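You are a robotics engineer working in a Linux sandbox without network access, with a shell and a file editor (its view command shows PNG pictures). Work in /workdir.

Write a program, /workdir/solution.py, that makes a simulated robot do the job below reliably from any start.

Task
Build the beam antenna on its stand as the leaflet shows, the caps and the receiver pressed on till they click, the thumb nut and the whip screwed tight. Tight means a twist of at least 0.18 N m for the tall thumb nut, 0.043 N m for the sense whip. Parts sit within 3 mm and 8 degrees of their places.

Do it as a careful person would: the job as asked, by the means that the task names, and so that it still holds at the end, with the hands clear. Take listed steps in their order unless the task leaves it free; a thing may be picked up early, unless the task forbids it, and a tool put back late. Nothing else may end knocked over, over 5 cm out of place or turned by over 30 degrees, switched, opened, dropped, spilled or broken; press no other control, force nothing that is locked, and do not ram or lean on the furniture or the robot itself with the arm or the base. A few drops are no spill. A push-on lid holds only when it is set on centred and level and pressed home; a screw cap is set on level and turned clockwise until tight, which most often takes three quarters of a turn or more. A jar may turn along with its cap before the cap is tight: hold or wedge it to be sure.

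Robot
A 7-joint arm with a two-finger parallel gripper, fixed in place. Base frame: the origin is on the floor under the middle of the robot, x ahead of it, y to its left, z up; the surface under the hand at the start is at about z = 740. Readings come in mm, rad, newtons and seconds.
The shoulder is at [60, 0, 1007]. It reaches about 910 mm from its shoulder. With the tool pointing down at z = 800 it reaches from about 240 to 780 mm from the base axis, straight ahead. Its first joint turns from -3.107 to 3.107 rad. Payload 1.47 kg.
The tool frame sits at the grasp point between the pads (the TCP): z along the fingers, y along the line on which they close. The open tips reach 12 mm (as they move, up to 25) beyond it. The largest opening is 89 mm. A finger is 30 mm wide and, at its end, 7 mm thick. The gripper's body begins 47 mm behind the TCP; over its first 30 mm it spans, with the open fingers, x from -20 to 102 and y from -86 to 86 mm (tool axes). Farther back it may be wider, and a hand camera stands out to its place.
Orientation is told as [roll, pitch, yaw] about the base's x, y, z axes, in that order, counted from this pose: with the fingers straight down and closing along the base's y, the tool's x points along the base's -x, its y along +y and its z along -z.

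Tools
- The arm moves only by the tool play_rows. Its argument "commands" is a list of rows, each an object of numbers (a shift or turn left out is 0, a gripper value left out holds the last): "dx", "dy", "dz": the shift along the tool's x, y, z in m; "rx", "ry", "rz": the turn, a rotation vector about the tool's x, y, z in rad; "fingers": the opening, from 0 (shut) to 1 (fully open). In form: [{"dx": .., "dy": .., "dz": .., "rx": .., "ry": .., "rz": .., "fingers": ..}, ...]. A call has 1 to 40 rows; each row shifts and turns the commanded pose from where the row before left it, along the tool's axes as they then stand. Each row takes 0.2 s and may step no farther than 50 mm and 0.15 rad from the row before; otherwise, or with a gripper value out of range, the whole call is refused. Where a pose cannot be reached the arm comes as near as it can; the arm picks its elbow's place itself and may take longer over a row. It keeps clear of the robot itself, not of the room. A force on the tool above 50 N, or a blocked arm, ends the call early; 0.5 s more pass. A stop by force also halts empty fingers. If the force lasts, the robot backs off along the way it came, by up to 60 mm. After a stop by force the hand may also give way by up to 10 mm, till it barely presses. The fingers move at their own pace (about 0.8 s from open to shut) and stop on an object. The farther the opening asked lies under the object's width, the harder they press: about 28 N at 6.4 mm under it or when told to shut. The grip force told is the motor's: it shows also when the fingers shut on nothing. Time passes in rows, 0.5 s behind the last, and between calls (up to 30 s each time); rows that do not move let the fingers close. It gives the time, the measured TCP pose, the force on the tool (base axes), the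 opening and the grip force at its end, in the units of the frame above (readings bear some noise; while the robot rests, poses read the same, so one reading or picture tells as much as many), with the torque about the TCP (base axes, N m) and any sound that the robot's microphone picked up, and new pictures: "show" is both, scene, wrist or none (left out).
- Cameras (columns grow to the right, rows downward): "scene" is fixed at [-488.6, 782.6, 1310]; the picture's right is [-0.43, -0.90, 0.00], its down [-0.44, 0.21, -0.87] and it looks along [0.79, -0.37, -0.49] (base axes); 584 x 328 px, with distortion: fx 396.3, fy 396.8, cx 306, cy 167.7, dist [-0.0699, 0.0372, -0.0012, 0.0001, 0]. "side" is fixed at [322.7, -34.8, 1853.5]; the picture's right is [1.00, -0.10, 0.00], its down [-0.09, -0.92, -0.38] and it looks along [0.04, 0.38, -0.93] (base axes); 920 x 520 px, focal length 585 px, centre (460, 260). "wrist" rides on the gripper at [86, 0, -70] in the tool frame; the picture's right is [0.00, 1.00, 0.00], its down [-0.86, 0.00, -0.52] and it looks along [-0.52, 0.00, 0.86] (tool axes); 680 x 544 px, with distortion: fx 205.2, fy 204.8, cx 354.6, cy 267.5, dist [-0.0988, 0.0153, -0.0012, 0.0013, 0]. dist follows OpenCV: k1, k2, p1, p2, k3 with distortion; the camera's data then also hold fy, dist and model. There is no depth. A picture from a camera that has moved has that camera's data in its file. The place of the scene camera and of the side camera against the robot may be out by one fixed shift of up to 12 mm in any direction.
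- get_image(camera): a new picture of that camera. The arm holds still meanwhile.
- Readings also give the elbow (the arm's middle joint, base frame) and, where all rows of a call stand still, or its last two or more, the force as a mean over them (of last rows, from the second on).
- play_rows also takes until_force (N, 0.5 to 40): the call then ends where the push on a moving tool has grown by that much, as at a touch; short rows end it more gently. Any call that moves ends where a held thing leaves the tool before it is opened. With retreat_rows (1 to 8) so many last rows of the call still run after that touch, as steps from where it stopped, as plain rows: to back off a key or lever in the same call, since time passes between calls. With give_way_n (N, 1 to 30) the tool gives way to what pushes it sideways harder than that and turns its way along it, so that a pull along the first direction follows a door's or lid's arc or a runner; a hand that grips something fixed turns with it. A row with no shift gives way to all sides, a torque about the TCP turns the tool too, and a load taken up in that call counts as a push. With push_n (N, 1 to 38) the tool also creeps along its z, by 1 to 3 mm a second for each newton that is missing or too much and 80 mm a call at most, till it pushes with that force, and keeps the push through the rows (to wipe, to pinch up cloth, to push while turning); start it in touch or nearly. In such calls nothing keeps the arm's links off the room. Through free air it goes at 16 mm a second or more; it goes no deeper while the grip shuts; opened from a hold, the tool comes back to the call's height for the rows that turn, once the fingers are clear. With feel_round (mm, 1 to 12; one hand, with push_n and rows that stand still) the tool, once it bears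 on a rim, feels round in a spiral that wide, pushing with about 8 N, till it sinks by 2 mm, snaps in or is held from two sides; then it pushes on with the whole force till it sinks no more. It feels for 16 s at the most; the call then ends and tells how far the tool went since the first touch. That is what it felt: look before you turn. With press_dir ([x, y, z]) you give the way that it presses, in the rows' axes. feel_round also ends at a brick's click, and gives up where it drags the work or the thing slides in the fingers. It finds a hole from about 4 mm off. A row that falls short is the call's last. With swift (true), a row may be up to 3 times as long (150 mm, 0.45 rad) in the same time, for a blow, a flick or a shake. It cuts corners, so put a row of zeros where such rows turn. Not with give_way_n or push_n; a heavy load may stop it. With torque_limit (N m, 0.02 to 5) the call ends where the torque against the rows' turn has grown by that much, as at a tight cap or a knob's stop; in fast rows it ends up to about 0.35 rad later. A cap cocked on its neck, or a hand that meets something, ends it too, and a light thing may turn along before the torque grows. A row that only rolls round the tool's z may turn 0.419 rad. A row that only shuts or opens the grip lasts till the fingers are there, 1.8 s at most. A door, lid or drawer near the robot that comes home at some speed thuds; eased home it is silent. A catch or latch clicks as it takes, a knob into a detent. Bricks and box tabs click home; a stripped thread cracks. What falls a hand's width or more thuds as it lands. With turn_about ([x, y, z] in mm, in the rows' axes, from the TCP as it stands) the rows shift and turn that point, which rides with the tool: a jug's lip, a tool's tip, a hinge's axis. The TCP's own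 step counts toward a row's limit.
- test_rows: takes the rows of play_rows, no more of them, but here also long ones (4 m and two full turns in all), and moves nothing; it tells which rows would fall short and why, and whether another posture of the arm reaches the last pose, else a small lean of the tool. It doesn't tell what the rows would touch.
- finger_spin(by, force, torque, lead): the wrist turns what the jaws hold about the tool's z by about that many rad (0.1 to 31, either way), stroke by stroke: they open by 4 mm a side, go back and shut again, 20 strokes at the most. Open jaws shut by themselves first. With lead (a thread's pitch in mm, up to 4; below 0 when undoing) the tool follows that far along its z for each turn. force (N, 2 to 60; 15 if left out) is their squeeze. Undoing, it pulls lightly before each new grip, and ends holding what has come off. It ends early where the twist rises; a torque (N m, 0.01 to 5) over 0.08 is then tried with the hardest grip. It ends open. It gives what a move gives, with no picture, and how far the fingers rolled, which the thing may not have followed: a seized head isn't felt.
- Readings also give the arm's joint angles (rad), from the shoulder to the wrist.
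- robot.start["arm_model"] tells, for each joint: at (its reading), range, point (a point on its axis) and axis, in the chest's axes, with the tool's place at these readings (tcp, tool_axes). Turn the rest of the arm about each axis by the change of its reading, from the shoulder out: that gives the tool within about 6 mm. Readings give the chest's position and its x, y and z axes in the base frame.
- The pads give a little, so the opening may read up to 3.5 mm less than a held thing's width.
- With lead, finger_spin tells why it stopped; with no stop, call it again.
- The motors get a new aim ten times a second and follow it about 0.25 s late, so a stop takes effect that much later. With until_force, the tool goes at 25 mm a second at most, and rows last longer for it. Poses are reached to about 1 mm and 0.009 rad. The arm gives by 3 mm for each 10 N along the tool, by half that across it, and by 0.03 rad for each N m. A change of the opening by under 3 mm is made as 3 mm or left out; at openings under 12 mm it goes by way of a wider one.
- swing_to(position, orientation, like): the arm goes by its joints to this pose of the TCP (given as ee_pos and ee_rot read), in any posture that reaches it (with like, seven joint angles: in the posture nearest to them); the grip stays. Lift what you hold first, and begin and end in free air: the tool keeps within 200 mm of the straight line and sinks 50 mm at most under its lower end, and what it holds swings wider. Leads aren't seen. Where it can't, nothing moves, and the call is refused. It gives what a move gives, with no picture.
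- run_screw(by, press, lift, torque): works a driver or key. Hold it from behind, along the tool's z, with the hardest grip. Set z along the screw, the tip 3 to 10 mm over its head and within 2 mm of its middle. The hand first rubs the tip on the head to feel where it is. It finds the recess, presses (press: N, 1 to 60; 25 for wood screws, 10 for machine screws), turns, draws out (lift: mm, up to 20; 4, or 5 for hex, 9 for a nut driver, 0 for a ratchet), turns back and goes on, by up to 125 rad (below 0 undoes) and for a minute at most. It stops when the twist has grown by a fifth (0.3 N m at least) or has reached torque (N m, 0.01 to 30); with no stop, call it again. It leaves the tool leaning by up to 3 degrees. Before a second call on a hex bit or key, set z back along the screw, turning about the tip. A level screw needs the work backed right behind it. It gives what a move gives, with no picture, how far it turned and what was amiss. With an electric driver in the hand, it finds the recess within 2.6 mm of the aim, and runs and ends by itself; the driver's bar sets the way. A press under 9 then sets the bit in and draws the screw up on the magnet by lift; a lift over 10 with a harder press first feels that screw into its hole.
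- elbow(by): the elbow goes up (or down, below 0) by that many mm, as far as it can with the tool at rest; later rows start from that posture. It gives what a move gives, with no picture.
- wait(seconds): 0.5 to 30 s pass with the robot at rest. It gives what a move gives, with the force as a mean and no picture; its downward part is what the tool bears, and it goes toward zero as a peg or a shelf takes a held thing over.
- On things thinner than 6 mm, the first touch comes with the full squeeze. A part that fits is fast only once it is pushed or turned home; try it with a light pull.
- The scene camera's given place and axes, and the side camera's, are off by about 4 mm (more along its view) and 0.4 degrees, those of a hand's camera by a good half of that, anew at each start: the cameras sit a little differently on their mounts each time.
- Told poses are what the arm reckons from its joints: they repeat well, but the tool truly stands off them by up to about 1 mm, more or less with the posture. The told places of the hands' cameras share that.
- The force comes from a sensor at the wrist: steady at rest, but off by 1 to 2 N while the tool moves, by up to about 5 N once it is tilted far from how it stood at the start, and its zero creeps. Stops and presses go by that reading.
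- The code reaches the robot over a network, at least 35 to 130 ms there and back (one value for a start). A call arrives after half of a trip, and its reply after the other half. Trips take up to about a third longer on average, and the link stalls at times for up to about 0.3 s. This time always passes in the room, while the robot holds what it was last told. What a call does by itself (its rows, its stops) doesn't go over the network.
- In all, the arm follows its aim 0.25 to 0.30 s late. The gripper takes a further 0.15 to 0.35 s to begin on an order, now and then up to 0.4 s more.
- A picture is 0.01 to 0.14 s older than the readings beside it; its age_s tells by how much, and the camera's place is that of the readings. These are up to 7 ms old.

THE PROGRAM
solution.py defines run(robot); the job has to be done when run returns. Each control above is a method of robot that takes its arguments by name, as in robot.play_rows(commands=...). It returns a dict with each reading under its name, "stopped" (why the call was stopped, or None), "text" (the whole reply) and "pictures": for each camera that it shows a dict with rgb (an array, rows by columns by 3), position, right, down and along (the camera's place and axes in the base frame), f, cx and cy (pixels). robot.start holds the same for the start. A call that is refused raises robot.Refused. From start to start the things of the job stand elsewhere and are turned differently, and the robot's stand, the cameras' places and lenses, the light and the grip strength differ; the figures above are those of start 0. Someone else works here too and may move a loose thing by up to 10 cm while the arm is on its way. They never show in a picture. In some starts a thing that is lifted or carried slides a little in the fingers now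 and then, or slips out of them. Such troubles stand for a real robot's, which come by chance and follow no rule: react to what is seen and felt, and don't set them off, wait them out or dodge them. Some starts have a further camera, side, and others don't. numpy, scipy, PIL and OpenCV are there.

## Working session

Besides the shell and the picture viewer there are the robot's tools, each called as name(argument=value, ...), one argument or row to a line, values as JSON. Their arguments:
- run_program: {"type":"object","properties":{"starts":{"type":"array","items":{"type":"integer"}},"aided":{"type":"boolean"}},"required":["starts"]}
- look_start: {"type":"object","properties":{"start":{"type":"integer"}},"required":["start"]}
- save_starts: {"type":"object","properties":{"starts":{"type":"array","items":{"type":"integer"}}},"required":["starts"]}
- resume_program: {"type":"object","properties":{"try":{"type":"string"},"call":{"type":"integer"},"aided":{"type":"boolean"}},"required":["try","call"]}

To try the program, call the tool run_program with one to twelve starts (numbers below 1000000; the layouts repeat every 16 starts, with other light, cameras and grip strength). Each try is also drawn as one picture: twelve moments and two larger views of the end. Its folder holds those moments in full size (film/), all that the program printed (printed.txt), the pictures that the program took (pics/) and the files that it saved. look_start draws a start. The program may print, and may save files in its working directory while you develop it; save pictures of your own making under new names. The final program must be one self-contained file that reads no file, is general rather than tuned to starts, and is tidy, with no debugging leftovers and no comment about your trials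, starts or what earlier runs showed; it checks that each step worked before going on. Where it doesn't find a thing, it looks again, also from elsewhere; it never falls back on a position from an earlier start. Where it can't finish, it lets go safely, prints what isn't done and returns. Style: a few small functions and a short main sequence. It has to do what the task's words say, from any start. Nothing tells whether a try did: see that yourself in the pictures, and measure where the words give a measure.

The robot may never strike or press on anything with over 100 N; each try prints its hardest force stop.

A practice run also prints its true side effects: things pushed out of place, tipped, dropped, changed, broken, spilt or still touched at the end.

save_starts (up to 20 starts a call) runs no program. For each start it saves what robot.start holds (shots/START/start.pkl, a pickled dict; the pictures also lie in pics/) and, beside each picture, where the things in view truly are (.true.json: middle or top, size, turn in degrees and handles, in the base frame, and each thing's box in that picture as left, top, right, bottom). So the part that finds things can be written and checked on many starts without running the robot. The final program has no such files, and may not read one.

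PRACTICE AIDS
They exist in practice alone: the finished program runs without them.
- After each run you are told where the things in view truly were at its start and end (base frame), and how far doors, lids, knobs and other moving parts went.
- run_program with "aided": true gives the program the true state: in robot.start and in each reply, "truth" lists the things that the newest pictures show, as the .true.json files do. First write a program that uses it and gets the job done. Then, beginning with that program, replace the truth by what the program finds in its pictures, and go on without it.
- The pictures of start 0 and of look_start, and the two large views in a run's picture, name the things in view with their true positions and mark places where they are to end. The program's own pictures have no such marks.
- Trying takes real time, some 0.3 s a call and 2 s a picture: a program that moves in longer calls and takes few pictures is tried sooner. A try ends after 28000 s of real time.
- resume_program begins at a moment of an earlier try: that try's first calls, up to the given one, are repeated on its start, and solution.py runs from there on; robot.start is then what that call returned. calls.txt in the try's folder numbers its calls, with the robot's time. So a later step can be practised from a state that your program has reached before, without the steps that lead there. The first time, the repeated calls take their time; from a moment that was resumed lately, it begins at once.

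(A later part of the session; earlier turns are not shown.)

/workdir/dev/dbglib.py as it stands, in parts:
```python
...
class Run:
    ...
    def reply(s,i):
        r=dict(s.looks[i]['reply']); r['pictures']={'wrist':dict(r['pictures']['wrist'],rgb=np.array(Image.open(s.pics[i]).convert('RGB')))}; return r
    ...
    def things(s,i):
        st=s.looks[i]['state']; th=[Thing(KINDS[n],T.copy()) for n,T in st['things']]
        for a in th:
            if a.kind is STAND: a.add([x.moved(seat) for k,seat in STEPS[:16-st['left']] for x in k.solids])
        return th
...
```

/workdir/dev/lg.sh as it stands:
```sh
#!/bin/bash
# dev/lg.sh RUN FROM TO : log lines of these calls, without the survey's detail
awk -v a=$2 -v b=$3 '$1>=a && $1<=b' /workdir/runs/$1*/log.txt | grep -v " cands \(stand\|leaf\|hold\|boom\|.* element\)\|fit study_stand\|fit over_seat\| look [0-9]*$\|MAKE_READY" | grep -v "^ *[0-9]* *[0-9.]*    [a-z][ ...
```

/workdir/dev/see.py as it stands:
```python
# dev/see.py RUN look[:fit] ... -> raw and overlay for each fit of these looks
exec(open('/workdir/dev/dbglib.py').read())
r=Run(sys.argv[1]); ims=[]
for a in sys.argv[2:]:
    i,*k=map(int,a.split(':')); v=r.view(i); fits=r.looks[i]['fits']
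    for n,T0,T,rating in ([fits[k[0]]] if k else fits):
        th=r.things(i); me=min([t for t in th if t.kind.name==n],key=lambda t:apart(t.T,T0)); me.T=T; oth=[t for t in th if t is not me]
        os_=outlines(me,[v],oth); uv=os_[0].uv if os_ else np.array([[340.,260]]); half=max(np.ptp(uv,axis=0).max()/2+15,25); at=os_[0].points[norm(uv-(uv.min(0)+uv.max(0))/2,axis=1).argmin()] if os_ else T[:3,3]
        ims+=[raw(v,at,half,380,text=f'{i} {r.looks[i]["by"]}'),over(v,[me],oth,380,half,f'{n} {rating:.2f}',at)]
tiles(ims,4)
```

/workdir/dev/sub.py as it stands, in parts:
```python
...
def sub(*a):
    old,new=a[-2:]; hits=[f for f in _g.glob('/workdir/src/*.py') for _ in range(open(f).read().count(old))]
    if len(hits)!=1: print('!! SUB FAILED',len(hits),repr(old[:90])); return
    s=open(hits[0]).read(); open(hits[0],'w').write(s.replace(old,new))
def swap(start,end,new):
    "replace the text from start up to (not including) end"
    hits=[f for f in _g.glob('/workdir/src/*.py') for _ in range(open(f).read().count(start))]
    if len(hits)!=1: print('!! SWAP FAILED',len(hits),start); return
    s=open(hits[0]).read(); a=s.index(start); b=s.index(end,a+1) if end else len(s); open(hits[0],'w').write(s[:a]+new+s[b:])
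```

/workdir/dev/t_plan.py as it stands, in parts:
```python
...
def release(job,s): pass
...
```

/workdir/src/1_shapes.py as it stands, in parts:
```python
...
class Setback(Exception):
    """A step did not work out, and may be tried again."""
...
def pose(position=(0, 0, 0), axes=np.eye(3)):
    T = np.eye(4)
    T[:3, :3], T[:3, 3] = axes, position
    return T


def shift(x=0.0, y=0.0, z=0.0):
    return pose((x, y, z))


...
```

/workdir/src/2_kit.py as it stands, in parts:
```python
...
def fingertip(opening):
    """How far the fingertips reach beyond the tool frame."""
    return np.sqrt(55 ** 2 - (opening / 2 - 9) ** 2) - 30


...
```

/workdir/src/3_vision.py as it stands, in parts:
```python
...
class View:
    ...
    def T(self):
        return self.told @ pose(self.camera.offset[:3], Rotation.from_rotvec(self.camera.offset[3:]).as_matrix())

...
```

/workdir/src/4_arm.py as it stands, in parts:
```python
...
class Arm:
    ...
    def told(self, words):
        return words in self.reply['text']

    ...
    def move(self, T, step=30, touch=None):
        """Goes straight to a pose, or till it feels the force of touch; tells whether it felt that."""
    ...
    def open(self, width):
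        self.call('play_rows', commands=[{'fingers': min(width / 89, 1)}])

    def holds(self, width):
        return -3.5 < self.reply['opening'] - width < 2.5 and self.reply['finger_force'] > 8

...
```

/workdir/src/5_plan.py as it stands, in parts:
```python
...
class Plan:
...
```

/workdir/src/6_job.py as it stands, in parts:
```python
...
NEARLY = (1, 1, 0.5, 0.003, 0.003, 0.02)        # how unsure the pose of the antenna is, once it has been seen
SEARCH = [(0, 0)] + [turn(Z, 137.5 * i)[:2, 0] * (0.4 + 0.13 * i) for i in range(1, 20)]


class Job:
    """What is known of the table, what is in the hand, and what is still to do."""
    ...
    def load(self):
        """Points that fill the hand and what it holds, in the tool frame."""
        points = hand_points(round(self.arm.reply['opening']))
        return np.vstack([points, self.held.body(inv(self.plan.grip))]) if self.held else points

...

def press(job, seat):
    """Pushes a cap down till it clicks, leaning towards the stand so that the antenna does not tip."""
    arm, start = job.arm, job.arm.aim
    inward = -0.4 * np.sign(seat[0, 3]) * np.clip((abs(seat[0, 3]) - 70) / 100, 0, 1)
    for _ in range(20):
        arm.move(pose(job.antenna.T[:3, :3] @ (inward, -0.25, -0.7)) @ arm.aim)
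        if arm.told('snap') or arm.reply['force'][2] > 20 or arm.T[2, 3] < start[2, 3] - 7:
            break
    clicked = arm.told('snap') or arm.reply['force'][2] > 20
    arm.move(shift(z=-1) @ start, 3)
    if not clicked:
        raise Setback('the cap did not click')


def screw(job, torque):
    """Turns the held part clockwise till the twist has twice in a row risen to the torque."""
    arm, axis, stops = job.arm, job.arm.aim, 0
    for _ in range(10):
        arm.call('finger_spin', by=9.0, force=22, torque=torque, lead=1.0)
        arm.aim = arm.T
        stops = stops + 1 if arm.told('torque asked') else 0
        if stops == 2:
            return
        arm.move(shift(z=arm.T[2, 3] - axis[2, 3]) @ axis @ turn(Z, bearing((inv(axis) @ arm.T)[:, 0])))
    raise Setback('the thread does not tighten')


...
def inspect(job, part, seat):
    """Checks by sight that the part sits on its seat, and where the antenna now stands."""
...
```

```bash
cd /workdir; dev/lg.sh 046_start94 628 712 | cut -c1-170; python3 dev/see.py 046_start94 97 98 99
```

```text
628 . play_ n1 look [523.3 189.9 894.1] y30.0 t0.3 F [-0.1  0.2  0. ] o 23.5 0.1
628 fit inspect stand 0.61 [522.8 39.9 740.0] y-90.1 t0.0 moved [-0.91  0.39 -0.02] turned 0.1 
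628 fit inspect cap 0.47 [523.1 189.9 819.7] y-90.0 t0.7 moved [ 0.1  -0.01 -0.21] turned 0.7 
628 MOUNT_NEXT receiver
628 GRASP receiver[459.8 356.3 755.7] y-60.3 t90.0
629 . play_ n1 [523.6 190.2 900.6] y30.0 t0.3 F [-0.1  0.2  0.1] o 23.5 0.1
630 . play_ n1 o58 [523.6 190.2 900.6] y30.0 t0.3 F [-0.1  0.2 -0.1] o 57.7 0.2
631 . swing [491.7 340.3 876.3] y31.1 t28.2 F [0.4 0.2 0.5] o 57.7 0.1 [ 0.69  0.17  0.    2.33  0.31  0.17 -0.18]
632 . swing [438.0 344.3 900.5] y29.5 t52.6 F [ 0.3 -0.1  0.6] o 57.7 0.0 [ 0.97  0.17  0.02  2.62  0.68 -0.62 -0.28]
633 . play_ n3 [438.1 344.8 814.5] y29.4 t52.6 F [ 0.2 -0.1  0.6] o 57.7 0.0
633 LOCATE receiver[459.8 356.3 755.7] y-60.3 t90.0
634 . play_ n1 look [437.8 344.0 814.3] y29.5 t52.6 F [0.5 0.  0.8] o 57.7 0.1
634 search receiver 0.53 [460.9 356.2 755.7] y-59.6 t90.0 moved [ 1.11 -0.13 -0.  ]
635 . play_ n1 [439.5 343.1 814.1] y30.5 t52.5 F [-0.1  0.2  0.8] o 57.7 0.1
636 . play_ n9 F4 [439.3 343.5 769.2] y30.6 t52.5 F [0.2 0.1 0.8] o 57.7 0.0
637 . play_ n1 o0 [439.1 343.2 769.5] y30.5 t52.6 F [ 0.1 -0.2  0.7] o 44.1 27.6
637 plan width 44 grip [-0.0 13.8 25.4] y90.0 t37.5 target [523.0 243.9 815.9] y-90.1 t0.0
637 INSERT
637 CARRY
638 . play_ n5 [439.1 342.9 905.4] y30.5 t52.6 F [ 0.3 -0.3  0.1] o 44.1 27.2
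639 . swing [480.2 400.8 864.5] y19.7 t36.6 F [0.3 0.  0.1] o 44.1 27.0 [ 0.82  0.29  0.03  2.29  0.58 -0.1  -0.16]
640 . swing [510.6 422.8 846.3] y16.7 t24.3 F [ 0.4  0.3 -0.1] o 44.1 27.4 [ 0.72  0.44  0.01  1.95  0.49  0.41 -0.02]
641 . swing [532.9 400.4 848.7] y14.8 t19.0 F [ 0.3  0.5 -0.2] o 44.1 27.3 [ 0.63  0.59 -0.04  1.61  0.43  0.93  0.1 ]
642 . swing [542.3 335.7 867.0] y10.7 t24.5 F [-0.2  0.7 -0.5] o 44.1 27.8 [ 0.49  0.73 -0.01  1.28  0.33  1.43  0.24]
643 . swing [536.4 244.4 905.7] y-0.0 t37.4 F [-0.4  1.  -0.3] o 44.1 27.4 [ 0.39  0.88 -0.05  0.94  0.26  1.94  0.36]
644 . play_ n2 [536.2 244.7 859.2] y0.0 t37.6 F [ 0.   1.  -0.2] o 44.1 27.6
645 . play_ n1 look [536.3 244.7 859.4] y-0.1 t37.5 F [-0.3  0.7 -0.3] o 44.1 27.7
645 fit carry receiver 0.34 [523.0 244.2 835.1] y-90.0 t0.5 moved [ 0.54 -0.43  1.01] turned 0.4 
645 fit insert stand 0.59 [522.0 39.7 740.1] y-90.1 t0.1 moved [-0.87 -0.22  0.09] turned 0.1 
646 . play_ n1 [535.2 244.4 849.2] y0.3 t37.8 F [-0.1  0.9 -0.5] o 44.1 27.7
647 . play_ n4 F4 [535.6 244.4 848.3] y0.3 t37.8 F [-0.2  0.8  0.4] o 44.1 27.2 stopped in row 3: the force on the tool changed by as much as was aske
648 . play_ n4 F4 [535.6 244.3 848.3] y0.2 t37.8 F [0.2 0.4 0.4] o 44.1 27.6 stopped in row 3: the force on the tool changed by as much as was aske
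649 . play_ n1 [535.5 244.3 848.9] y0.3 t37.8 F [-0.2  0.7 -0.5] o 44.1 27.8
650 . play_ n1 [535.3 245.1 848.9] y0.3 t37.7 F [-0.1  0.8 -0.3] o 44.1 28.2
651 . play_ n4 F4 [535.5 244.5 848.1] y0.2 t37.8 F [-0.2  0.7  0.5] o 44.1 27.3 stopped in row 3: the force on the tool changed by as much as was aske
652 . play_ n4 F4 [535.0 244.2 848.1] y0.2 t37.8 F [-0.2  0.7  0.8] o 44.1 27.5 stopped in row 3: the force on the tool changed by as much as was aske
653 . play_ n1 [535.0 244.4 848.9] y0.3 t37.7 F [-0.2  0.8 -0.3] o 44.1 27.8
654 . play_ n1 [535.6 243.4 849.0] y0.3 t37.7 F [-0.3  0.8 -0.4] o 44.1 27.7
655 . play_ n4 F4 [535.7 243.1 848.2] y0.3 t37.7 F [0.2 0.6 0.3] o 44.1 27.6 stopped in row 3: the force on the tool changed by as much as was aske
656 . play_ n4 F4 [535.7 243.1 848.2] y0.3 t37.8 F [0.3 0.8 0.6] o 44.1 27.2 stopped in row 3: the force on the tool changed by as much as was aske
657 . play_ n1 [535.5 243.4 849.0] y0.3 t37.8 F [-0.1  0.8 -0.2] o 44.1 28.1
658 . play_ n1 [536.1 244.8 848.9] y0.3 t37.7 F [-0.1  0.7 -0.3] o 44.1 27.2
659 . play_ n4 F4 [537.0 244.8 847.2] y0.3 t37.7 F [ 0.5  0.5 -0.1] o 44.1 27.5 stopped in row 4: the force on the tool changed by as much as was aske
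660 . play_ n3 F4 [536.5 245.0 847.7] y0.3 t37.7 F [1.1 0.7 0.1] o 44.1 27.7 stopped in row 3: the force on the tool changed by as much as was aske
661 . play_ n1 [535.9 244.6 848.9] y0.3 t37.7 F [-0.6  0.5  0. ] o 44.1 28.1
662 . play_ n1 [534.0 244.1 848.9] y0.3 t37.8 F [-0.3  0.8 -0.3] o 44.1 27.1
663 . play_ n4 F4 [534.4 244.2 848.3] y0.3 t37.8 F [0.1 0.9 0.5] o 44.1 27.1 stopped in row 3: the force on the tool changed by as much as was aske
664 . play_ n4 F4 [534.4 244.1 848.3] y0.3 t37.8 F [0.2 0.6 0.5] o 44.1 27.2 stopped in row 3: the force on the tool changed by as much as was aske
665 . play_ n1 [534.2 243.9 849.0] y0.3 t37.7 F [-0.1  0.6 -0.4] o 44.1 27.3
666 . play_ n1 [536.1 243.4 849.3] y0.3 t37.7 F [-0.2  0.7 -0.3] o 44.1 27.1
667 . play_ n4 F4 [537.2 243.7 847.1] y0.3 t37.7 F [ 0.   0.5 -0.2] o 44.1 28.1 stopped in row 3: the force on the tool changed by as much as was aske
668 . play_ n3 F4 [537.4 243.7 846.8] y0.3 t37.7 F [ 0.3  0.5 -0.2] o 44.1 27.8 stopped in row 3: the force on the tool changed by as much as was aske
669 . play_ n1 [536.0 244.1 849.0] y0.3 t37.7 F [-0.1  0.5 -0.4] o 44.1 27.9
670 . play_ n1 [535.1 245.9 848.8] y0.3 t37.7 F [-0.2  0.6 -0.4] o 44.1 27.2
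671 . play_ n4 F4 [535.4 246.0 848.2] y0.3 t37.7 F [0.1 0.8 0.2] o 44.1 27.6 stopped in row 3: the force on the tool changed by as much as was aske
672 . play_ n4 F4 [535.4 245.9 848.2] y0.3 t37.8 F [0.1 0.6 0.5] o 44.1 27.5 stopped in row 3: the force on the tool changed by as much as was aske
673 . play_ n1 [535.2 245.7 849.0] y0.3 t37.8 F [-0.1  0.8 -0.4] o 44.1 27.7
674 . play_ n1 [535.0 243.1 848.6] y0.2 t37.8 F [ 0.   0.7 -0.5] o 44.1 28.2
675 . play_ n4 F4 [535.3 243.3 848.0] y0.3 t37.8 F [0.2 1.  0.4] o 44.1 27.5 stopped in row 3: the force on the tool changed by as much as was aske
676 . play_ n4 F4 [535.3 243.2 848.0] y0.3 t37.8 F [0.2 0.5 0.7] o 44.1 27.7 stopped in row 3: the force on the tool changed by as much as was aske
677 . play_ n1 [535.2 243.4 849.0] y0.3 t37.7 F [ 0.   0.7 -0.4] o 44.1 27.7
678 . play_ n1 [536.5 245.0 849.0] y0.3 t37.7 F [ 0.1  0.8 -0.4] o 44.1 27.4
679 . play_ n4 F4 [537.0 244.9 847.3] y0.3 t37.7 F [0.5 0.6 0.1] o 44.1 28.1 stopped in row 3: the force on the tool changed by as much as was aske
680 . play_ n3 F4 [537.4 244.8 846.8] y0.3 t37.7 F [ 0.  -0.1 -0.2] o 44.1 27.4 stopped in row 3: the force on the tool changed by as much as was aske
681 . play_ n1 [537.0 245.1 849.5] y0.3 t37.7 F [ 0.   1.  -0.5] o 44.1 27.7
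682 . play_ n1 [533.8 244.9 848.9] y0.3 t37.8 F [ 0.1  0.4 -0.5] o 44.1 27.7
683 . play_ n4 F4 [534.1 245.1 848.2] y0.3 t37.8 F [0.1 0.7 0.2] o 44.1 27.6 stopped in row 3: the force on the tool changed by as much as was aske
684 . play_ n4 F4 [534.2 245.0 848.2] y0.3 t37.8 F [0.1 0.5 0.6] o 44.1 27.1 stopped in row 3: the force on the tool changed by as much as was aske
685 . play_ n1 [534.2 244.9 848.9] y0.3 t37.7 F [ 0.1  0.7 -0.5] o 44.1 27.4
686 . play_ n1 [536.5 242.7 848.8] y0.3 t37.7 F [-0.2  0.3 -0.2] o 44.1 27.6
687 . play_ n4 F4 [537.0 242.8 847.0] y0.3 t37.7 F [0.5 0.6 0.3] o 44.1 27.5 stopped in row 3: the force on the tool changed by as much as was aske
688 . play_ n3 F4 [536.8 242.6 847.2] y0.3 t37.7 F [0.9 1.3 0.6] o 44.1 27.5 stopped in row 3: the force on the tool changed by as much as was aske
689 . play_ n1 [535.3 243.1 849.3] y0.3 t37.8 F [ 0.   0.6 -0.2] o 44.1 27.7
690 . play_ n1 [535.6 246.2 849.1] y0.3 t37.7 F [ 0.   0.6 -0.6] o 44.1 27.9
691 . play_ n4 F4 [536.6 245.4 847.6] y0.3 t37.7 F [0.6 0.5 0.2] o 44.1 27.6 stopped in row 4: the force on the tool changed by as much as was aske
692 . play_ n4 F4 [536.9 245.1 847.2] y0.2 t37.7 F [ 0.2 -0.6  0.5] o 44.1 27.7 stopped in row 4: the force on the tool changed by as much as was aske
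693 . play_ n1 [536.8 245.2 849.0] y0.3 t37.7 F [ 0.1  0.5 -0.5] o 44.1 27.7
694 . play_ n1 [534.2 243.1 848.8] y0.3 t37.8 F [ 0.   0.7 -0.3] o 44.1 27.1
695 . play_ n4 F4 [534.3 243.0 848.1] y0.3 t37.8 F [0.3 0.8 0.3] o 44.1 27.2 stopped in row 3: the force on the tool changed by as much as was aske
696 . play_ n4 F4 [534.3 242.8 848.1] y0.2 t37.8 F [0.3 0.8 0.6] o 44.1 27.2 stopped in row 3: the force on the tool changed by as much as was aske
697 . play_ n1 [534.2 242.9 849.0] y0.3 t37.7 F [ 0.1  0.8 -0.2] o 44.1 27.5
698 . play_ n1 [537.8 243.2 849.1] y0.3 t37.7 F [-0.1  0.6 -0.4] o 44.1 27.4
699 . play_ n4 F4 [538.0 243.9 845.0] y0.3 t37.9 F [0.8 1.4 0. ] o 44.1 28.2 stopped in row 4: the force on the tool changed by as much as was aske
699 RELEASE
700 . play_ n1 o52 [538.0 243.9 845.0] y0.3 t37.9 F [-0.1  0.9  0.1] o 51.9 0.1
701 . play_ n2 [538.0 243.3 889.8] y0.3 t37.8 F [-0.5  0.5 -0.3] o 51.9 0.0
701 INSPECT receiver[522.4 243.6 816.3] y-90.1 t0.1
702 . play_ n1 look [538.0 243.4 889.8] y0.3 t37.9 F [-0.3  0.8  0. ] o 51.9 0.0
702 fit inspect stand 0.55 [522.3 39.5 740.0] y-89.9 t0.2 moved [ 0.34 -0.18 -0.  ] turned 0.3 
702 fit inspect receiver 0.60 [521.5 243.8 817.4] y-89.3 t0.3 moved [-0.14  0.38  1.08] turned 0.7 
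702 SQUEEZE receiver[521.5 243.8 817.4] y-89.3 t0.3
703 . play_ n1 [538.2 243.4 901.9] y0.3 t37.9 F [ 0.6  0.4 -0.2] o 51.9 0.0
704 . play_ n1 o72 [538.3 243.5 902.3] y0.3 t37.8 F [-0.1  0.7 -0.1] o 71.9 0.1
705 . swing [528.6 148.0 986.5] y12.0 t51.0 F [-1.   0.  -0.7] o 71.9 0.1 [ 0.67  0.29 -0.    1.77 -0.78  1.56  0.68]
706 . swing [454.6 244.4 1050.2] y80.8 t84.2 F [-0.3 -0.5  0.4] o 71.9 0.0 [ 0.95 -0.3   0.03  2.61 -1.81  1.16  1.  ]
707 . swing [453.3 242.2 944.2] y80.0 t78.2 F [-0.7 -0.4  0.3] o 71.9 0.0 [ 0.93 -0.05  0.05  2.61 -1.81  1.17  1.  ]
708 . play_ n6 [452.5 242.3 832.3] y80.0 t78.1 F [-0.2 -0.1  0. ] o 71.9 0.0
709 . play_ n13 F4 [500.6 234.2 822.1] y79.9 t78.1 F [-0.5 -0.2  0.5] o 71.9 0.0
710 . play_ n1 o0 [499.8 234.2 821.0] y79.9 t78.0 F [-0.7 -0.3 -4.2] o 55.7 27.9 heard: snap
711 . play_ n1 o72 [499.8 234.3 820.9] y79.9 t78.0 F [-0.4 -0.2  0.3] o 71.6 0.1
712 . play_ n5 [451.8 242.0 832.3] y79.9 t78.0 F [-0.4 -0.5  0.1] o 71.6 0.0
712 MOUNT_NEXT whip
712 GRASP whip[428.7 436.7 739.8] y60.0 t0.0
```

View /tmp/v.png

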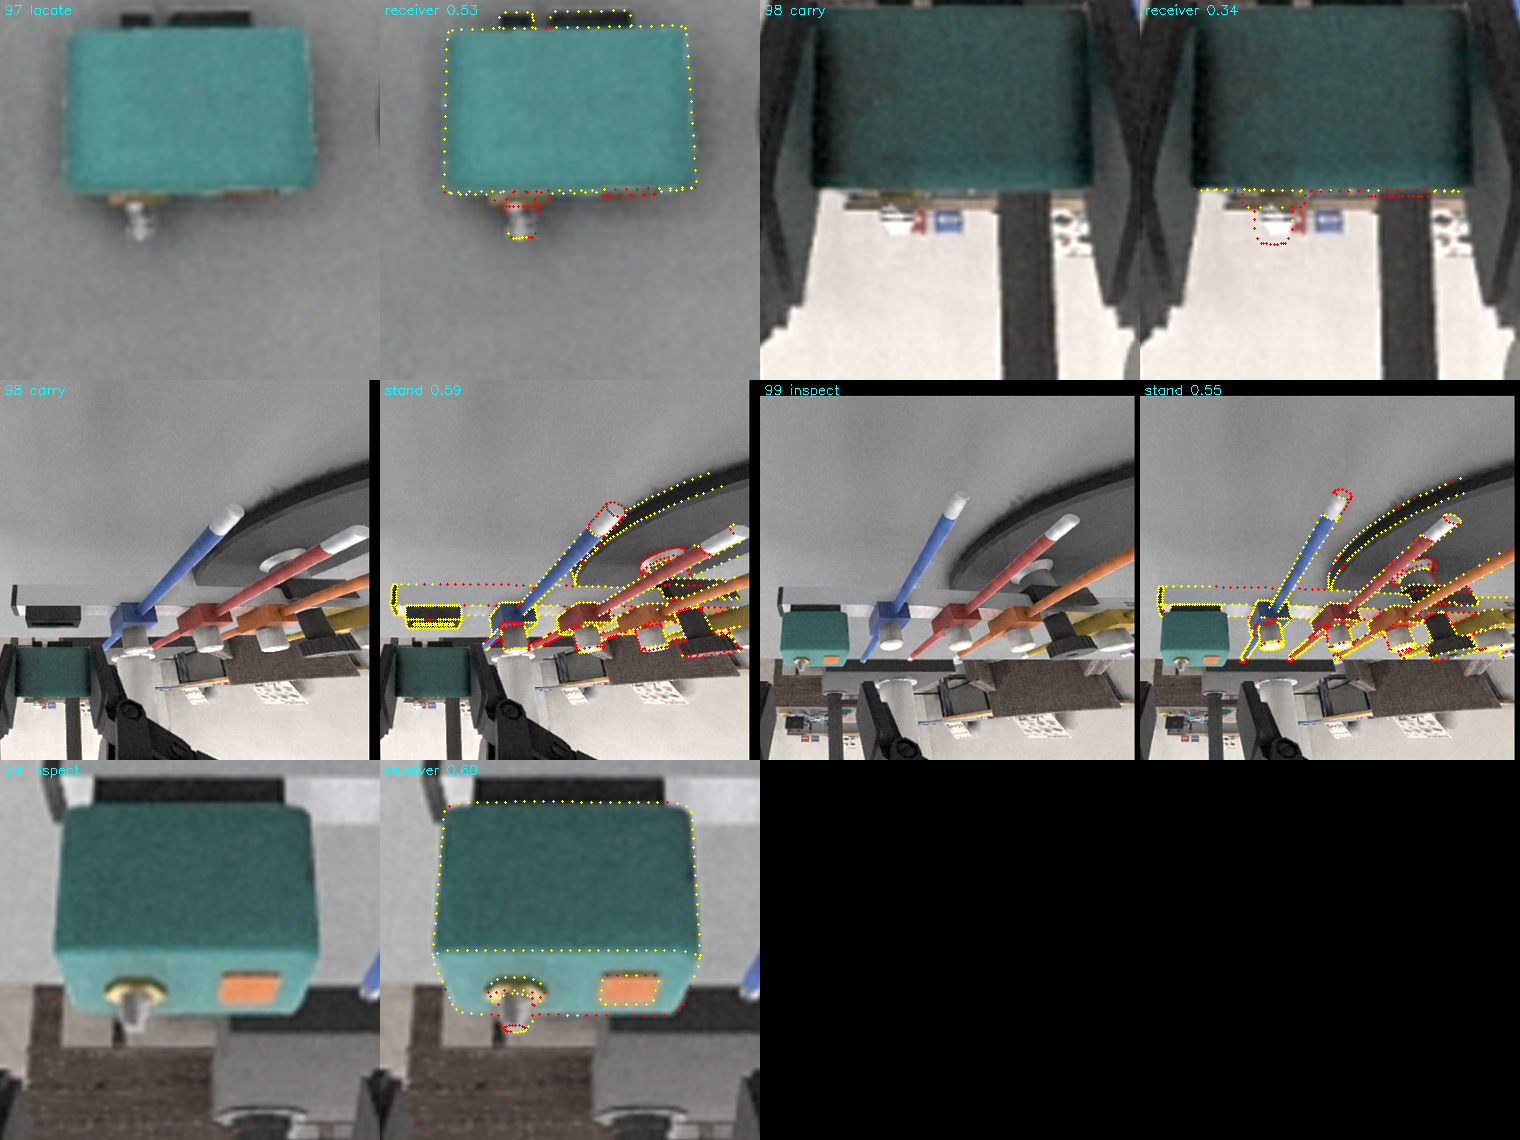

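```bash
cd /workdir; cp -r src bak/src_v2; cat dev/res.py; cat dev/sub.py; cat dev/build.sh; cat dev/stress.py; sed -n 545,552p runs/046_start94*/calls.txt
```

```text
# dev/res.py RUN_DIR STEP|lay_out [STOP_AFTER] -> writes /tmp/resume.py, prints the call number
import sys,pickle,base64
d=pickle.load(open(f'/workdir/runs/{sys.argv[1]}/dbg.pkl','rb'))
for name,calls,st in d['marks']:
    if (sys.argv[2]=='lay_out' and name=='lay_out') or (name=='mount_next' and str(16-st['left'])==sys.argv[2]):
        st.update(name=name,calls=calls,start=d['start'])
        open('/tmp/resume.py','w').write(f"RESUME={base64.b64encode(pickle.dumps(st))!r}\nSTOP_AFTER={sys.argv[3] if len(sys.argv)>3 else None}\n"); print('resume at call',calls); break
import glob as _g
def sub(*a):
    old,new=a[-2:]; hits=[f for f in _g.glob('/workdir/src/*.py') for _ in range(open(f).read().count(old))]
    if len(hits)!=1: print('!! SUB FAILED',len(hits),repr(old[:90])); return
    s=open(hits[0]).read(); open(hits[0],'w').write(s.replace(old,new))
def swap(start,end,new):
    "replace the text from start up to (not including) end"
    hits=[f for f in _g.glob('/workdir/src/*.py') for _ in range(open(f).read().count(start))]
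    if len(hits)!=1: print('!! SWAP FAILED',len(hits),start); return
    s=open(hits[0]).read(); a=s.index(start); b=s.index(end,a+1) if end else len(s); open(hits[0],'w').write(s[:a]+new+s[b:])
#!/bin/bash
# dev/build.sh [dbg [extra.py]]
cd /workdir
python3 - "$@" <<'P'
import glob,sys
parts=[open(f).read().strip('\n') for f in sorted(glob.glob('src/*.py'))]
if len(sys.argv)>1: parts+=[open('dev/dbg.py').read()]+[open(f).read() for f in sys.argv[2:]]
open('solution.py','w').write('\n\n\n'.join(parts)+'\n')
P
python3 -c "import ast;ast.parse(open('solution.py').read())" && wc -l solution.py
# ---- practice only: lets go of parts on purpose (aided runs) to exercise the recovery
import random as _rd
_travel=Job.travel; _S['drops']=Counter(); _S['rs']=None
def _t(self,T):
    arm=self.arm
    if self.held and 'truth' in arm.robot.start and _sys._getframe(1).f_code.co_name=='carry':
        rs=_S['rs']=_S['rs'] or _rd.Random(int(arm.robot.start['pictures']['wrist']['rgb'].sum()))
        kind=self.held.kind; p=0.3 if _sys._getframe(2).f_code.co_name=='g' and _sys._getframe(3).f_code.co_name=='insert' else 0.03
        key=(len(self.steps),kind.name)
        if _S['drops'][key]<2 and sum(_S['drops'].values())<5 and rs.random()<p:
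            _S['drops'][key]+=1; top=lifted(arm.aim,self.load())
            if rs.random()<0.15:
                h=rs.uniform(10,max(top[2,3]-arm.aim[2,3],20)); arm.move(shift(z=h)@arm.aim); how=f'lift {h:.0f}'
            else:
                arm.rise(self.load()); relief=Relief(self.besides(self.held)); end=arm.linkage.posture(T,relief,self.load(),spare=False)[1]
                qs=[np.array(arm.reply['joint angles'])]+arm.linkage.route(np.array(arm.reply['joint angles']),end,relief,self.load(),np.inf)
                f=rs.uniform(0.55,0.95)*(len(qs)-1); how=f'swing {f/(len(qs)-1):.2f}'
                for q in qs[1:int(f)+1]+[qs[int(f)]+(f%1)*(qs[int(f)+1]-qs[int(f)])]: arm.swing(arm.linkage.place(q)[0],q)
            arm.open(self.plan.width+6); arm.call('wait',seconds=1.0)
            _S['fails']=0; raise Setback(f'STRESS drop {kind.name} {how}')
    _travel(self,T)
Job.travel=_t
_lg=let_go
def let_go(job):
    _S['fails']=_S.get('fails',0)+1 if _S.get('left')==len(job.steps) else 1; _S['left']=len(job.steps); _lg(job)
    if _S['fails']>3 and 'truth' in job.arm.robot.start: raise KeyboardInterrupt
545 1106.3 s swing_to
546 1107.3 s play_rows
547 1108.2 s play_rows
548 1109.3 s play_rows
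549 1111.2 s play_rows
550 1112.0 s play_rows
551 1112.9 s play_rows
552 1113.8 s play_rows
```

```bash
cd /workdir; grep -h "SETBACK" runs/04*/log.txt runs/039*/log.txt | sed 's/^ *[0-9]* *[0-9.]* *//' | sed -E 's/(blue|red|orange|yellow|green|purple) element/element/' | cut -c1-80 | sort | uniq -c | sort -rn; dev/lg.sh 041_start25 585 660 | cut -c1-170
```

```text
     49 SETBACK the element is not to be seen
     23 SETBACK there is no way to take the cap
     17 SETBACK the held thing left the tool; the commanded pose is now the measured one
     17 SETBACK stopped in row 5: the held thing left the tool; the commanded pose is no
     15 SETBACK there is no way to take the element
     15 SETBACK the thumb nut is not to be seen
     12 SETBACK the cap is not to be seen
      9 SETBACK STRESS drop cap swing 0.88
      8 SETBACK STRESS drop element swing 0.77
      6 SETBACK there is no way to take the whip
      6 SETBACK the whip is not to be seen
      6 SETBACK the receiver is not to be seen
      6 SETBACK the cap does not sit right in the fingers
      5 SETBACK the stand is not to be seen
      5 SETBACK the fingers missed the boom
      5 SETBACK the boom is not to be seen
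      5 SETBACK STRESS drop whip lift 82
      4 SETBACK the fingers missed the cap
      4 SETBACK STRESS drop whip swing 0.95
      4 SETBACK STRESS drop whip lift 56
      4 SETBACK STRESS drop receiver lift 82
      4 SETBACK STRESS drop element lift 46
      4 SETBACK STRESS drop element lift 44
      4 SETBACK STRESS drop cap lift 56
      3 SETBACK the fingers missed the element
      3 SETBACK stopped in row 4: the held thing left the tool; the commanded pose is no
      3 SETBACK STRESS drop thumb nut swing 0.95
      3 SETBACK STRESS drop thumb nut swing 0.60
      3 SETBACK STRESS drop thumb nut lift 46
      3 SETBACK STRESS drop cap lift 45
      3 SETBACK STRESS drop boom swing 0.95
      2 SETBACK the receiver does not sit on its seat
      2 SETBACK the fingers missed the thumb nut
      2 SETBACK stopped in row 2: the held thing left the tool; the commanded pose is no
      2 SETBACK STRESS drop thumb nut swing 0.76
      2 SETBACK STRESS drop receiver swing 0.88
      2 SETBACK STRESS drop receiver lift 56
      2 SETBACK STRESS drop element swing 0.94
      2 SETBACK STRESS drop element swing 0.92
      2 SETBACK STRESS drop element swing 0.69
      2 SETBACK STRESS drop element swing 0.60
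      2 SETBACK STRESS drop element lift 45
      2 SETBACK STRESS drop boom lift 82
      2 SETBACK STRESS drop boom lift 46
      1 SETBACK the whip is not where it was
      1 SETBACK the thumb nut met something on its way down
      1 SETBACK the receiver met something on its way down
      1 SETBACK the receiver did not click
      1 SETBACK the cap does not stay put
      1 SETBACK the cap does not go on
      1 SETBACK the cap did not click
      1 SETBACK stopped in row 1: the held thing left the tool; the commanded pose is no
      1 SETBACK something is in the way of the receiver
      1 SETBACK STRESS drop whip swing 0.88
      1 SETBACK STRESS drop whip swing 0.71
      1 SETBACK STRESS drop thumb nut swing 0.78
      1 SETBACK STRESS drop thumb nut swing 0.65
      1 SETBACK STRESS drop thumb nut swing 0.59
      1 SETBACK STRESS drop receiver swing 0.95
      1 SETBACK STRESS drop receiver lift 55
      1 SETBACK STRESS drop element swing 0.93
      1 SETBACK STRESS drop element swing 0.89
      1 SETBACK STRESS drop element swing 0.70
      1 SETBACK STRESS drop element swing 0.66
      1 SETBACK STRESS drop element swing 0.65
      1 SETBACK STRESS drop element swing 0.63
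      1 SETBACK STRESS drop element swing 0.62
      1 SETBACK STRESS drop element lift 85
      1 SETBACK STRESS drop cap swing 0.92
      1 SETBACK STRESS drop cap swing 0.86
      1 SETBACK STRESS drop cap swing 0.84
      1 SETBACK STRESS drop cap swing 0.82
      1 SETBACK STRESS drop cap swing 0.81
      1 SETBACK STRESS drop cap swing 0.78
      1 SETBACK STRESS drop cap swing 0.71
      1 SETBACK STRESS drop cap swing 0.70
      1 SETBACK STRESS drop cap swing 0.60
      1 SETBACK STRESS drop cap swing 0.59
      1 SETBACK STRESS drop cap swing 0.55
      1 SETBACK STRESS drop cap lift 85
      1 SETBACK STRESS drop cap lift 82
      1 SETBACK STRESS drop cap lift 69
      1 SETBACK STRESS drop cap lift 44
      1 SETBACK STRESS drop boom swing 0.90
      1 SETBACK STRESS drop boom swing 0.80
      1 SETBACK STRESS drop boom swing 0.60
      1 SETBACK STRESS drop boom lift 56
585 . play_ n1 [378.0 437.5 860.6] y45.8 t0.7 F [0.9 0.3 3.4] o 15.7 27.9
586 . play_ n1 [378.0 437.5 860.6] y45.8 t0.7 F [0.9 0.6 3.5] o 15.7 27.7
587 . play_ n6 F4 [378.3 438.2 860.5] y45.8 t0.9 F [0.5 0.4 1.8] o 15.7 27.7 stopped in row 3: the force on the tool changed by as much as was aske
588 . play_ n7 F4 [378.1 438.3 860.5] y45.8 t0.6 F [0.4 0.5 1.4] o 15.7 27.8 stopped in row 4: the force on the tool changed by as much as was aske
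589 . play_ n1 [377.5 437.7 860.5] y45.8 t0.7 F [0.9 0.7 3.4] o 15.7 28.2
590 . play_ n1 [377.5 437.5 860.5] y45.8 t0.7 F [0.5 0.9 3.3] o 15.7 28.1
591 . play_ n6 F4 [377.5 437.2 860.6] y45.8 t0.7 F [0.9 0.7 1.2] o 15.7 27.8 stopped in row 3: the force on the tool changed by as much as was aske
592 . play_ n7 F4 [378.1 437.6 860.4] y45.8 t0.3 F [0.3 0.5 1.2] o 15.7 28.1 stopped in row 4: the force on the tool changed by as much as was aske
593 . play_ n1 [378.1 437.3 860.3] y45.8 t0.4 F [0.6 1.1 3.2] o 15.7 27.4
594 . play_ n1 [378.9 438.5 860.5] y45.8 t0.4 F [0.5 0.5 2.8] o 15.7 27.5
595 . play_ n6 F4 [378.3 438.3 858.9] y45.8 t0.2 F [0.5 0.3 0.1] o 15.7 27.9 stopped in row 3: the force on the tool changed by as much as was aske
596 . play_ n6 F4 [378.0 436.8 853.6] y45.8 t0.3 F [ 0.3 -0.2  1.1] o 15.7 27.8 stopped in row 6: the force on the tool changed by as much as was aske
597 . play_ n1 [378.0 438.1 857.8] y45.8 t0.3 F [ 0.4  0.  -0.1] o 15.7 28.2
598 . play_ n1 [377.1 437.3 857.7] y45.8 t0.3 F [0.4 0.2 0.3] o 15.7 27.6
599 . play_ n6 F4 [376.8 434.9 850.2] y45.8 t0.3 F [ 1.  -0.6  1.4] o 15.7 27.7 stopped in row 6: the force on the tool changed by as much as was aske
599 PRESS
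600 . play_ n1 [376.9 435.1 850.1] y45.8 t0.2 F [-0.1 -2.6  2.4] o 15.7 28.3
601 . play_ n1 [376.8 435.0 850.0] y45.8 t0.3 F [-0.1 -1.2  2.6] o 15.7 27.8
602 . play_ n1 [376.6 434.9 849.2] y45.8 t0.3 F [ 0.  -1.2  3.3] o 15.7 27.9
603 . play_ n1 [376.7 434.9 849.0] y45.8 t0.3 F [-0.5 -1.7  3.9] o 15.7 27.2
604 . play_ n1 [376.6 434.8 848.9] y45.9 t0.5 F [-0.5 -0.5  5.4] o 15.7 27.9
605 . play_ n1 [376.6 434.7 848.9] y45.9 t0.5 F [-0.3 -0.7  5.1] o 15.7 27.9
606 . play_ n1 [376.7 434.7 848.9] y45.9 t0.5 F [-0.6 -1.3  6.9] o 15.7 28.1
607 . play_ n1 [376.7 434.6 848.9] y45.9 t0.7 F [-0.4  0.2  7.8] o 15.7 28.2
608 . play_ n1 [376.7 434.6 848.8] y45.9 t0.7 F [-0.3 -0.3  7.9] o 15.7 28.2
609 . play_ n1 [376.8 434.6 848.8] y46.0 t0.6 F [-2.2 -0.8 10.1] o 15.7 28.2
610 . play_ n1 [376.8 434.6 848.7] y46.0 t0.8 F [-2.4  0.1 11. ] o 15.7 27.7
611 . play_ n1 [376.8 434.5 848.7] y46.0 t0.8 F [-2.2  0.3 10.8] o 15.7 28.1
612 . play_ n1 [376.7 434.8 848.4] y46.0 t0.8 F [-2.7  0.1 11.4] o 15.7 27.5
613 . play_ n1 [376.7 434.6 848.5] y46.0 t0.9 F [-2.   1.3 12.2] o 15.7 27.9
614 . play_ n1 [376.5 434.9 847.9] y46.0 t1.0 F [-2.4  1.3 12.5] o 15.7 28.1
615 . play_ n1 [376.3 435.1 847.2] y46.1 t1.0 F [-3.2  2.  13. ] o 15.7 28.2
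616 . play_ n1 [376.1 435.2 846.9] y46.1 t1.1 F [-3.8  1.8 13.7] o 15.7 27.8
617 . play_ n1 [376.1 435.2 846.8] y46.1 t1.1 F [-3.7  2.3 13.8] o 15.7 28.3
618 . play_ n1 [376.1 435.0 846.7] y46.1 t1.1 F [-3.4  2.7 14. ] o 15.7 27.8
619 . play_ n1 [375.9 435.3 846.0] y46.2 t1.2 F [-5.1  2.7 15.2] o 15.7 27.8
620 . play_ n6 [376.9 435.1 848.9] y45.8 t0.3 F [ 0.1 -3.5  2.9] o 15.7 27.9
620 SETBACK the cap did not click
620 LET_GO
620 RELEASE
621 . play_ n1 o24 [376.8 434.9 849.6] y45.8 t0.3 F [0.4 0.3 0.3] o 24.3 0.0
622 . play_ n2 [375.8 436.4 893.4] y45.7 t0.3 F [0.3 0.1 0. ] o 24.3 0.1
623 . play_ n1 [375.7 436.4 899.0] y45.7 t0.3 F [0.3 0.2 0.4] o 24.3 0.1
623 SURVEY
623 LOOK_ROUND
624 . play_ n1 o89 [375.7 436.5 899.1] y45.7 t0.4 F [0.4 0.2 0.3] o 88.8 0.0
625 . swing [571.4 50.9 963.1] y1.7 t10.0 F [0.8 0.1 0.4] o 88.8 0.1 [ 0.1   0.03  0.    2.07 -0.01  0.87  0.07]
626 . swing [412.1 -326.4 1015.0] y-42.9 t20.2 F [0.3 0.4 0.5] o 88.8 0.1 [-0.72 -0.24 -0.03  2.27 -0.01  0.75  0.01]
627 . play_ n1 look [411.1 -327.1 1014.7] y-42.9 t20.2 F [0.6 0.2 0.3] o 88.8 0.0
628 . swing [535.3 -67.3 1014.7] y-8.2 t19.9 F [0.4 0.2 0.1] o 88.8 0.0 [-0.14 -0.23  0.    2.27  0.    0.76  0.  ]
629 . play_ n1 look [535.3 -66.4 1014.7] y-8.2 t19.9 F [0.4 0.2 0.1] o 88.8 0.1
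630 . swing [488.4 217.1 1014.7] y26.8 t20.0 F [0.3 0.  0.4] o 88.8 0.0 [ 0.46 -0.23  0.01  2.27  0.    0.76 -0.  ]
631 . play_ n1 look [487.5 218.6 1014.6] y26.8 t20.0 F [0.6 0.1 0.4] o 88.8 0.0
632 . swing [284.6 424.7 1015.1] y62.1 t20.2 F [0.2 0.2 0.2] o 88.8 0.1 [ 1.06 -0.23  0.03  2.27  0.    0.76  0.  ]
633 . play_ n1 look [285.6 424.5 1015.2] y62.1 t20.0 F [0.7 0.2 0.1] o 88.8 0.0
634 . swing [2.6 477.1 1014.9] y97.0 t19.9 F [0.5 0.3 0.3] o 88.8 0.0 [ 1.63 -0.23  0.05  2.27  0.02  0.76 -0.02]
635 . play_ n1 look [1.5 477.2 1014.8] y97.0 t19.9 F [0.3 0.2 0.1] o 88.8 0.1
635 LOOK_CLOSELY
636 . swing [363.4 418.1 889.9] y128.8 t0.1 F [0.2 0.  0.5] o 88.8 0.0 [ 0.92  0.24  0.02  1.97 -0.01  0.93 -1.3 ]
637 . play_ n1 look [363.3 418.0 889.9] y128.8 t0.1 F [0.  0.1 0.3] o 88.8 0.1
638 . swing [363.4 418.0 889.7] y48.9 t0.2 F [0.6 0.3 0.1] o 88.8 0.0 [ 0.96  0.24 -0.02  1.97  0.01  0.93  0.08]
639 . play_ n1 look [363.0 418.1 889.9] y49.1 t0.1 F [0.4 0.2 0.2] o 88.8 0.0
640 . swing [363.5 417.9 889.7] y-31.1 t0.1 F [0.3 0.5 0.4] o 88.8 0.0 [ 0.95  0.24 -0.01  1.98  0.01  0.93  1.48]
641 . play_ n1 look [363.4 418.1 889.7] y-30.9 t0.1 F [0.4 0.2 0.2] o 88.8 0.0
641 REVIEW
641 fit refit holder 0.57 [252.9 599.8 739.0] y-44.7 t1.2 moved [-0.64  0.3  -0.24] turned 0.2 
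641 fit refit whip 0.89 [56.5 464.1 740.3] y-66.3 t0.0 moved [-0.35 -0.02  0.02] turned 4.8 
641 fit refit cap 0.84 [114.3 415.1 739.3] y48.5 t0.0 moved [-0.45 -0.23 -0.16] turned 13.0 
641 fit refit cap 0.86 [59.4 541.9 739.9] y65.2 t0.0 moved [-1.04 -0.24 -0.03] turned 11.0 
641 fit refit cap 0.77 [44.6 621.1 739.5] y132.6 t0.0 moved [-1.2   0.2  -0.12] turned 1.6 
641 fit refit receiver 0.67 [-22.5 557.1 756.0] y119.6 t90.0 moved [-1.09  0.23 -0.08] turned 0.6 
641 fit refit stand 0.65 [482.7 328.2 740.4] y-44.7 t0.0 moved [-0.51  0.06 -0.18] turned 0.2 
641 fit refit cap 0.87 [480.9 515.0 755.0] y-48.9 t180.0 moved [-0.13  0.04 -0.03] turned 22.2 
641 cands cap 0.48:[328.8 417.1 739.9] y-179.4 t0.0 0.48:[333.4 411.2 748.0] y-131.4 t90.0 0.18:[454.9 -361.2 740.0] y16.7 t0.0
641 STUDY cap[328.8 417.1 739.9] y-179.4 t0.0
641 LOOK_CLOSELY
642 . swing [339.1 410.2 889.9] y50.5 t0.0 F [0.6 0.4 0.2] o 88.8 0.1 [ 0.92  0.17  0.06  2.06 -0.01  0.91  0.1 ]
643 . swing [316.3 401.4 890.2] y131.7 t0.2 F [0.2 0.  0.2] o 88.8 0.0 [ 0.94  0.11  0.06  2.14 -0.01  0.89 -1.29]
644 . play_ n1 look [316.4 401.4 890.1] y131.6 t0.2 F [0.2 0.1 0.2] o 88.8 0.1
645 . swing [316.8 401.1 890.1] y51.7 t0.1 F [ 0.2 -0.1  0.1] o 88.8 0.1 [ 0.99  0.11  0.01  2.14 -0.    0.89  0.1 ]
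646 . play_ n1 look [316.8 401.1 890.1] y51.8 t0.1 F [0.2 0.2 0.2] o 88.8 0.1
647 . swing [316.4 401.1 890.2] y-28.2 t0.0 F [0.1 0.2 0.5] o 88.8 0.0 [ 1.03  0.11 -0.03  2.14  0.01  0.89  1.49]
648 . play_ n1 look [316.5 401.1 890.2] y-28.1 t0.0 F [ 0.3 -0.1  0.3] o 88.8 0.1
648 cands cap 0.49:[333.6 411.7 748.1] y-130.3 t90.0 0.40:[328.3 416.8 739.9] y155.0 t0.0
648 propped cap
648 search cap 0.59 [328.2 416.7 739.7] y-174.7 t0.0 moved [-0.63 -0.35 -0.24] TRUTH err [ 0.2   0.73 -0.86] yaw 49.0
648 search cap 0.59 [328.2 416.7 739.4] y-120.8 t0.0 moved [-0.08 -0.14 -0.49] TRUTH err [ 0.22  0.66 -1.18] yaw 49.0
648 search cap 0.73 [333.6 411.6 748.0] y-130.9 t90.0 moved [ 0.01 -0.13 -0.03] TRUTH err [-0.07  0.47  0.03] yaw 49.0
648 LAY_OUT
648 DRAW_OUT cap[480.9 515.0 755.0] y-48.9 t180.0
649 . play_ n1 o30 [316.5 401.1 890.2] y-28.1 t0.0 F [0.6 0.1 0.4] o 29.6 0.0
650 . play_ n1 [316.0 400.7 899.4] y-28.1 t0.0 F [0.5 0.1 0.2] o 29.6 0.2
651 . swing [370.1 499.5 896.4] y-22.8 t25.0 F [0.6 0.1 0. ] o 29.6 0.1 [ 1.17  0.58 -0.01  1.47 -0.42  1.28  1.76]
652 . swing [397.2 571.7 903.1] y-33.6 t52.5 F [0.1 0.3 0.7] o 29.6 0.1 [ 1.34  1.06 -0.03  0.81 -0.82  1.64  2.01]
653 . play_ n13 F4 [397.0 571.4 772.6] y-33.6 t52.6 F [0.5 0.3 0.6] o 29.6 0.1
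654 . play_ n1 look [397.0 571.2 772.3] y-33.5 t52.5 F [0.5 0.  0.2] o 29.6 0.0
654 fit draw_out cap 0.80 [481.5 514.7 755.0] y-48.5 t180.0 moved [ 0.68 -0.37  0.01] turned 0.4 TRUTH err [ 0.55 -0.35  0.56] yaw 12.0 tilt 180
655 . play_ n1 [398.0 571.1 770.3] y-33.5 t52.6 F [ 0.3 -0.2  0.6] o 29.6 0.0
656 . play_ n18 F3 [473.3 521.2 769.0] y-33.6 t52.5 F [ 0.5 -0.2  0.5] o 29.6 0.0
657 . play_ n1 o0 [473.4 521.1 768.9] y-33.6 t52.5 F [0.6 0.2 0.4] o 16.0 27.9
658 . play_ n1 [473.5 521.1 771.2] y-33.6 t52.5 F [0.5 0.1 0.4] o 16.0 27.9
659 . play_ n9 [398.1 571.0 770.9] y-33.5 t52.6 F [0.7 0.3 0.2] o 16.0 27.4
659 RELEASE
660 . play_ n1 o30 [398.2 571.0 771.0] y-33.5 t52.6 F [0.4 0.  0.5] o 30.1 0.0
```

```bash
cd /workdir; python3 - <<'E'
exec(open('/workdir/dev/sub.py').read())
swap('def press(job, seat):','def screw(job',
'''def regrip(job, T):
    """Leaves the held part on its seat, and takes it anew with the hand at another pose."""
    job.arm.open(job.plan.width + 8)
    job.arm.move(T)
    job.arm.open(0)
    if not job.arm.holds(job.plan.width):
        raise Setback(f'the {job.held.kind.name} did not stay on its seat')


def press(job, seat):
    """Pushes a cap down till it clicks, leaning towards the stand so that the antenna does not tip."""
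    arm, start = job.arm, job.arm.aim
    landing = job.held.T[2, 3] + fingertip(job.plan.width)          # where the fingertips would meet the element
    inward = -0.4 * np.sign(seat[0, 3]) * np.clip((abs(seat[0, 3]) - 70) / 100, 0, 1)
    for _ in range(25):
        if arm.T[2, 3] < landing + 1.5:
            start = shift(z=landing + 5 - start[2, 3]) @ start
            regrip(job, start)
        arm.move(pose(job.antenna.T[:3, :3] @ (inward, -0.25, -0.7)) @ arm.aim)
        home = arm.told('snap') or arm.reply['force'][2] > 20       # only a cap that has clicked bears that much
        if home:
            break
    arm.move(shift(z=-1) @ start, 3)
    if not home:
        raise Setback('the cap did not click')


''')
sub("for i in range(1, 20)]\n\n\nclass Job","for i in range(1, 26)]\n\n\nclass Job")
E
cat > /tmp/res94.py <<'E'
import pickle,base64
d=pickle.load(open(__import__('glob').glob('/workdir/runs/046_start94*/dbg.pkl')[0],'rb'))
st=dict(d['looks'][89]['state']); st.update(name='mount_next',calls=549,start=d['start'])
open('/tmp/resume.py','w').write(f"RESUME={base64.b64encode(pickle.dumps(st))!r}\nSTOP_AFTER=None\n"+'''
def _run(robot):
    job=Job(robot); st=_pk.loads(_b64.b64decode(RESUME)); job.held=part=job.things[st['held']]; kind,seat=job.steps[0]
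    job.plan=Plan(st['grip'],16,job.antenna.T@seat); job.arm.aim=shift(z=-0.8)@job.arm.T; part.T=job.antenna.T@seat
    press(job,seat); release(job,8); inspect(job,part,seat)
''')
E
python3 /tmp/res94.py; dev/build.sh dbg /tmp/resume.py; ls runs | tail -3
```

```text
1611 solution.py
046_start93
046_start94
046_start95
```

resume_program(
  try="046_start94",
  call=549,
)

```text
start 94: the program ran to its end; ended at 1127 s after 16 calls; force stops 0; side effects: none; picture: runs/047_start94/film.png
truly, at the start (base frame, mm): antenna boom middle [350.0, 19.0, 759.0], turned -91.0 degrees; blue antenna element middle [424.0, -173.0, 747.0], turned 7.0 degrees; red antenna element middle [291.0, -307.0, 747.0], turned -169.0 degrees; orange antenna element middle [631.0, -98.0, 747.0], turned 175.0 degrees; yellow antenna element middle [523.0, -121.0, 747.0], turned 47.0 degrees; green antenna element middle [684.0, -376.0, 747.0], turned -4.0 degrees; purple antenna element middle [457.0, -385.0, 747.0], turned -139.0 degrees; tall thumb nut middle [558.0, 191.0, 751.0], turned 128.0 degrees; push cap middle [654.0, 396.0, 747.0], turned 0.0 degrees; push cap middle [285.0, 181.0, 747.0], turned 45.0 degrees; push cap middle [401.0, 200.0, 747.0], turned 79.0 degrees; push cap middle [380.0, 371.0, 747.0], turned 57.0 degrees; push cap middle [500.0, 288.0, 747.0], turned 8.0 degrees; push cap middle [349.0, 452.0, 747.0], turned 86.0 degrees; signal receiver middle [531.0, 437.0, 760.0], turned 10.0 degrees; sense whip middle [445.0, 387.0, 747.0], turned 107.0 degrees
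truly, at the end (base frame, mm): antenna boom middle [523.0, 56.0, 809.0], turned -90.0 degrees; blue antenna element middle [523.0, 190.0, 813.0], turned 90.0 degrees; red antenna element middle [523.0, 137.0, 813.0], turned -90.0 degrees; orange antenna element middle [523.0, 84.0, 813.0], turned 90.0 degrees; yellow antenna element middle [523.0, -4.0, 813.0], turned 90.0 degrees; green antenna element middle [523.0, -70.0, 813.0], turned -90.0 degrees; purple antenna element middle [523.0, -136.0, 813.0], turned -90.0 degrees; tall thumb nut middle [523.0, 40.0, 823.0], turned -166.0 degrees; push cap middle [523.0, 84.0, 828.0], turned 133.0 degrees; push cap middle [523.0, -4.0, 828.0], turned 45.0 degrees; push cap middle [523.0, -136.0, 828.0], turned -86.0 degrees; push cap middle [380.0, 371.0, 747.0], turned 57.0 degrees; push cap middle [523.0, -70.0, 828.0], turned -111.0 degrees; push cap middle [349.0, 452.0, 747.0], turned 86.0 degrees; signal receiver middle [447.0, 349.0, 756.0], turned -60.0 degrees; sense whip middle [430.0, 436.0, 769.0], turned 155.0 degrees
calls 565 looks 1 sim 1127s real 30s cpu 2s
```

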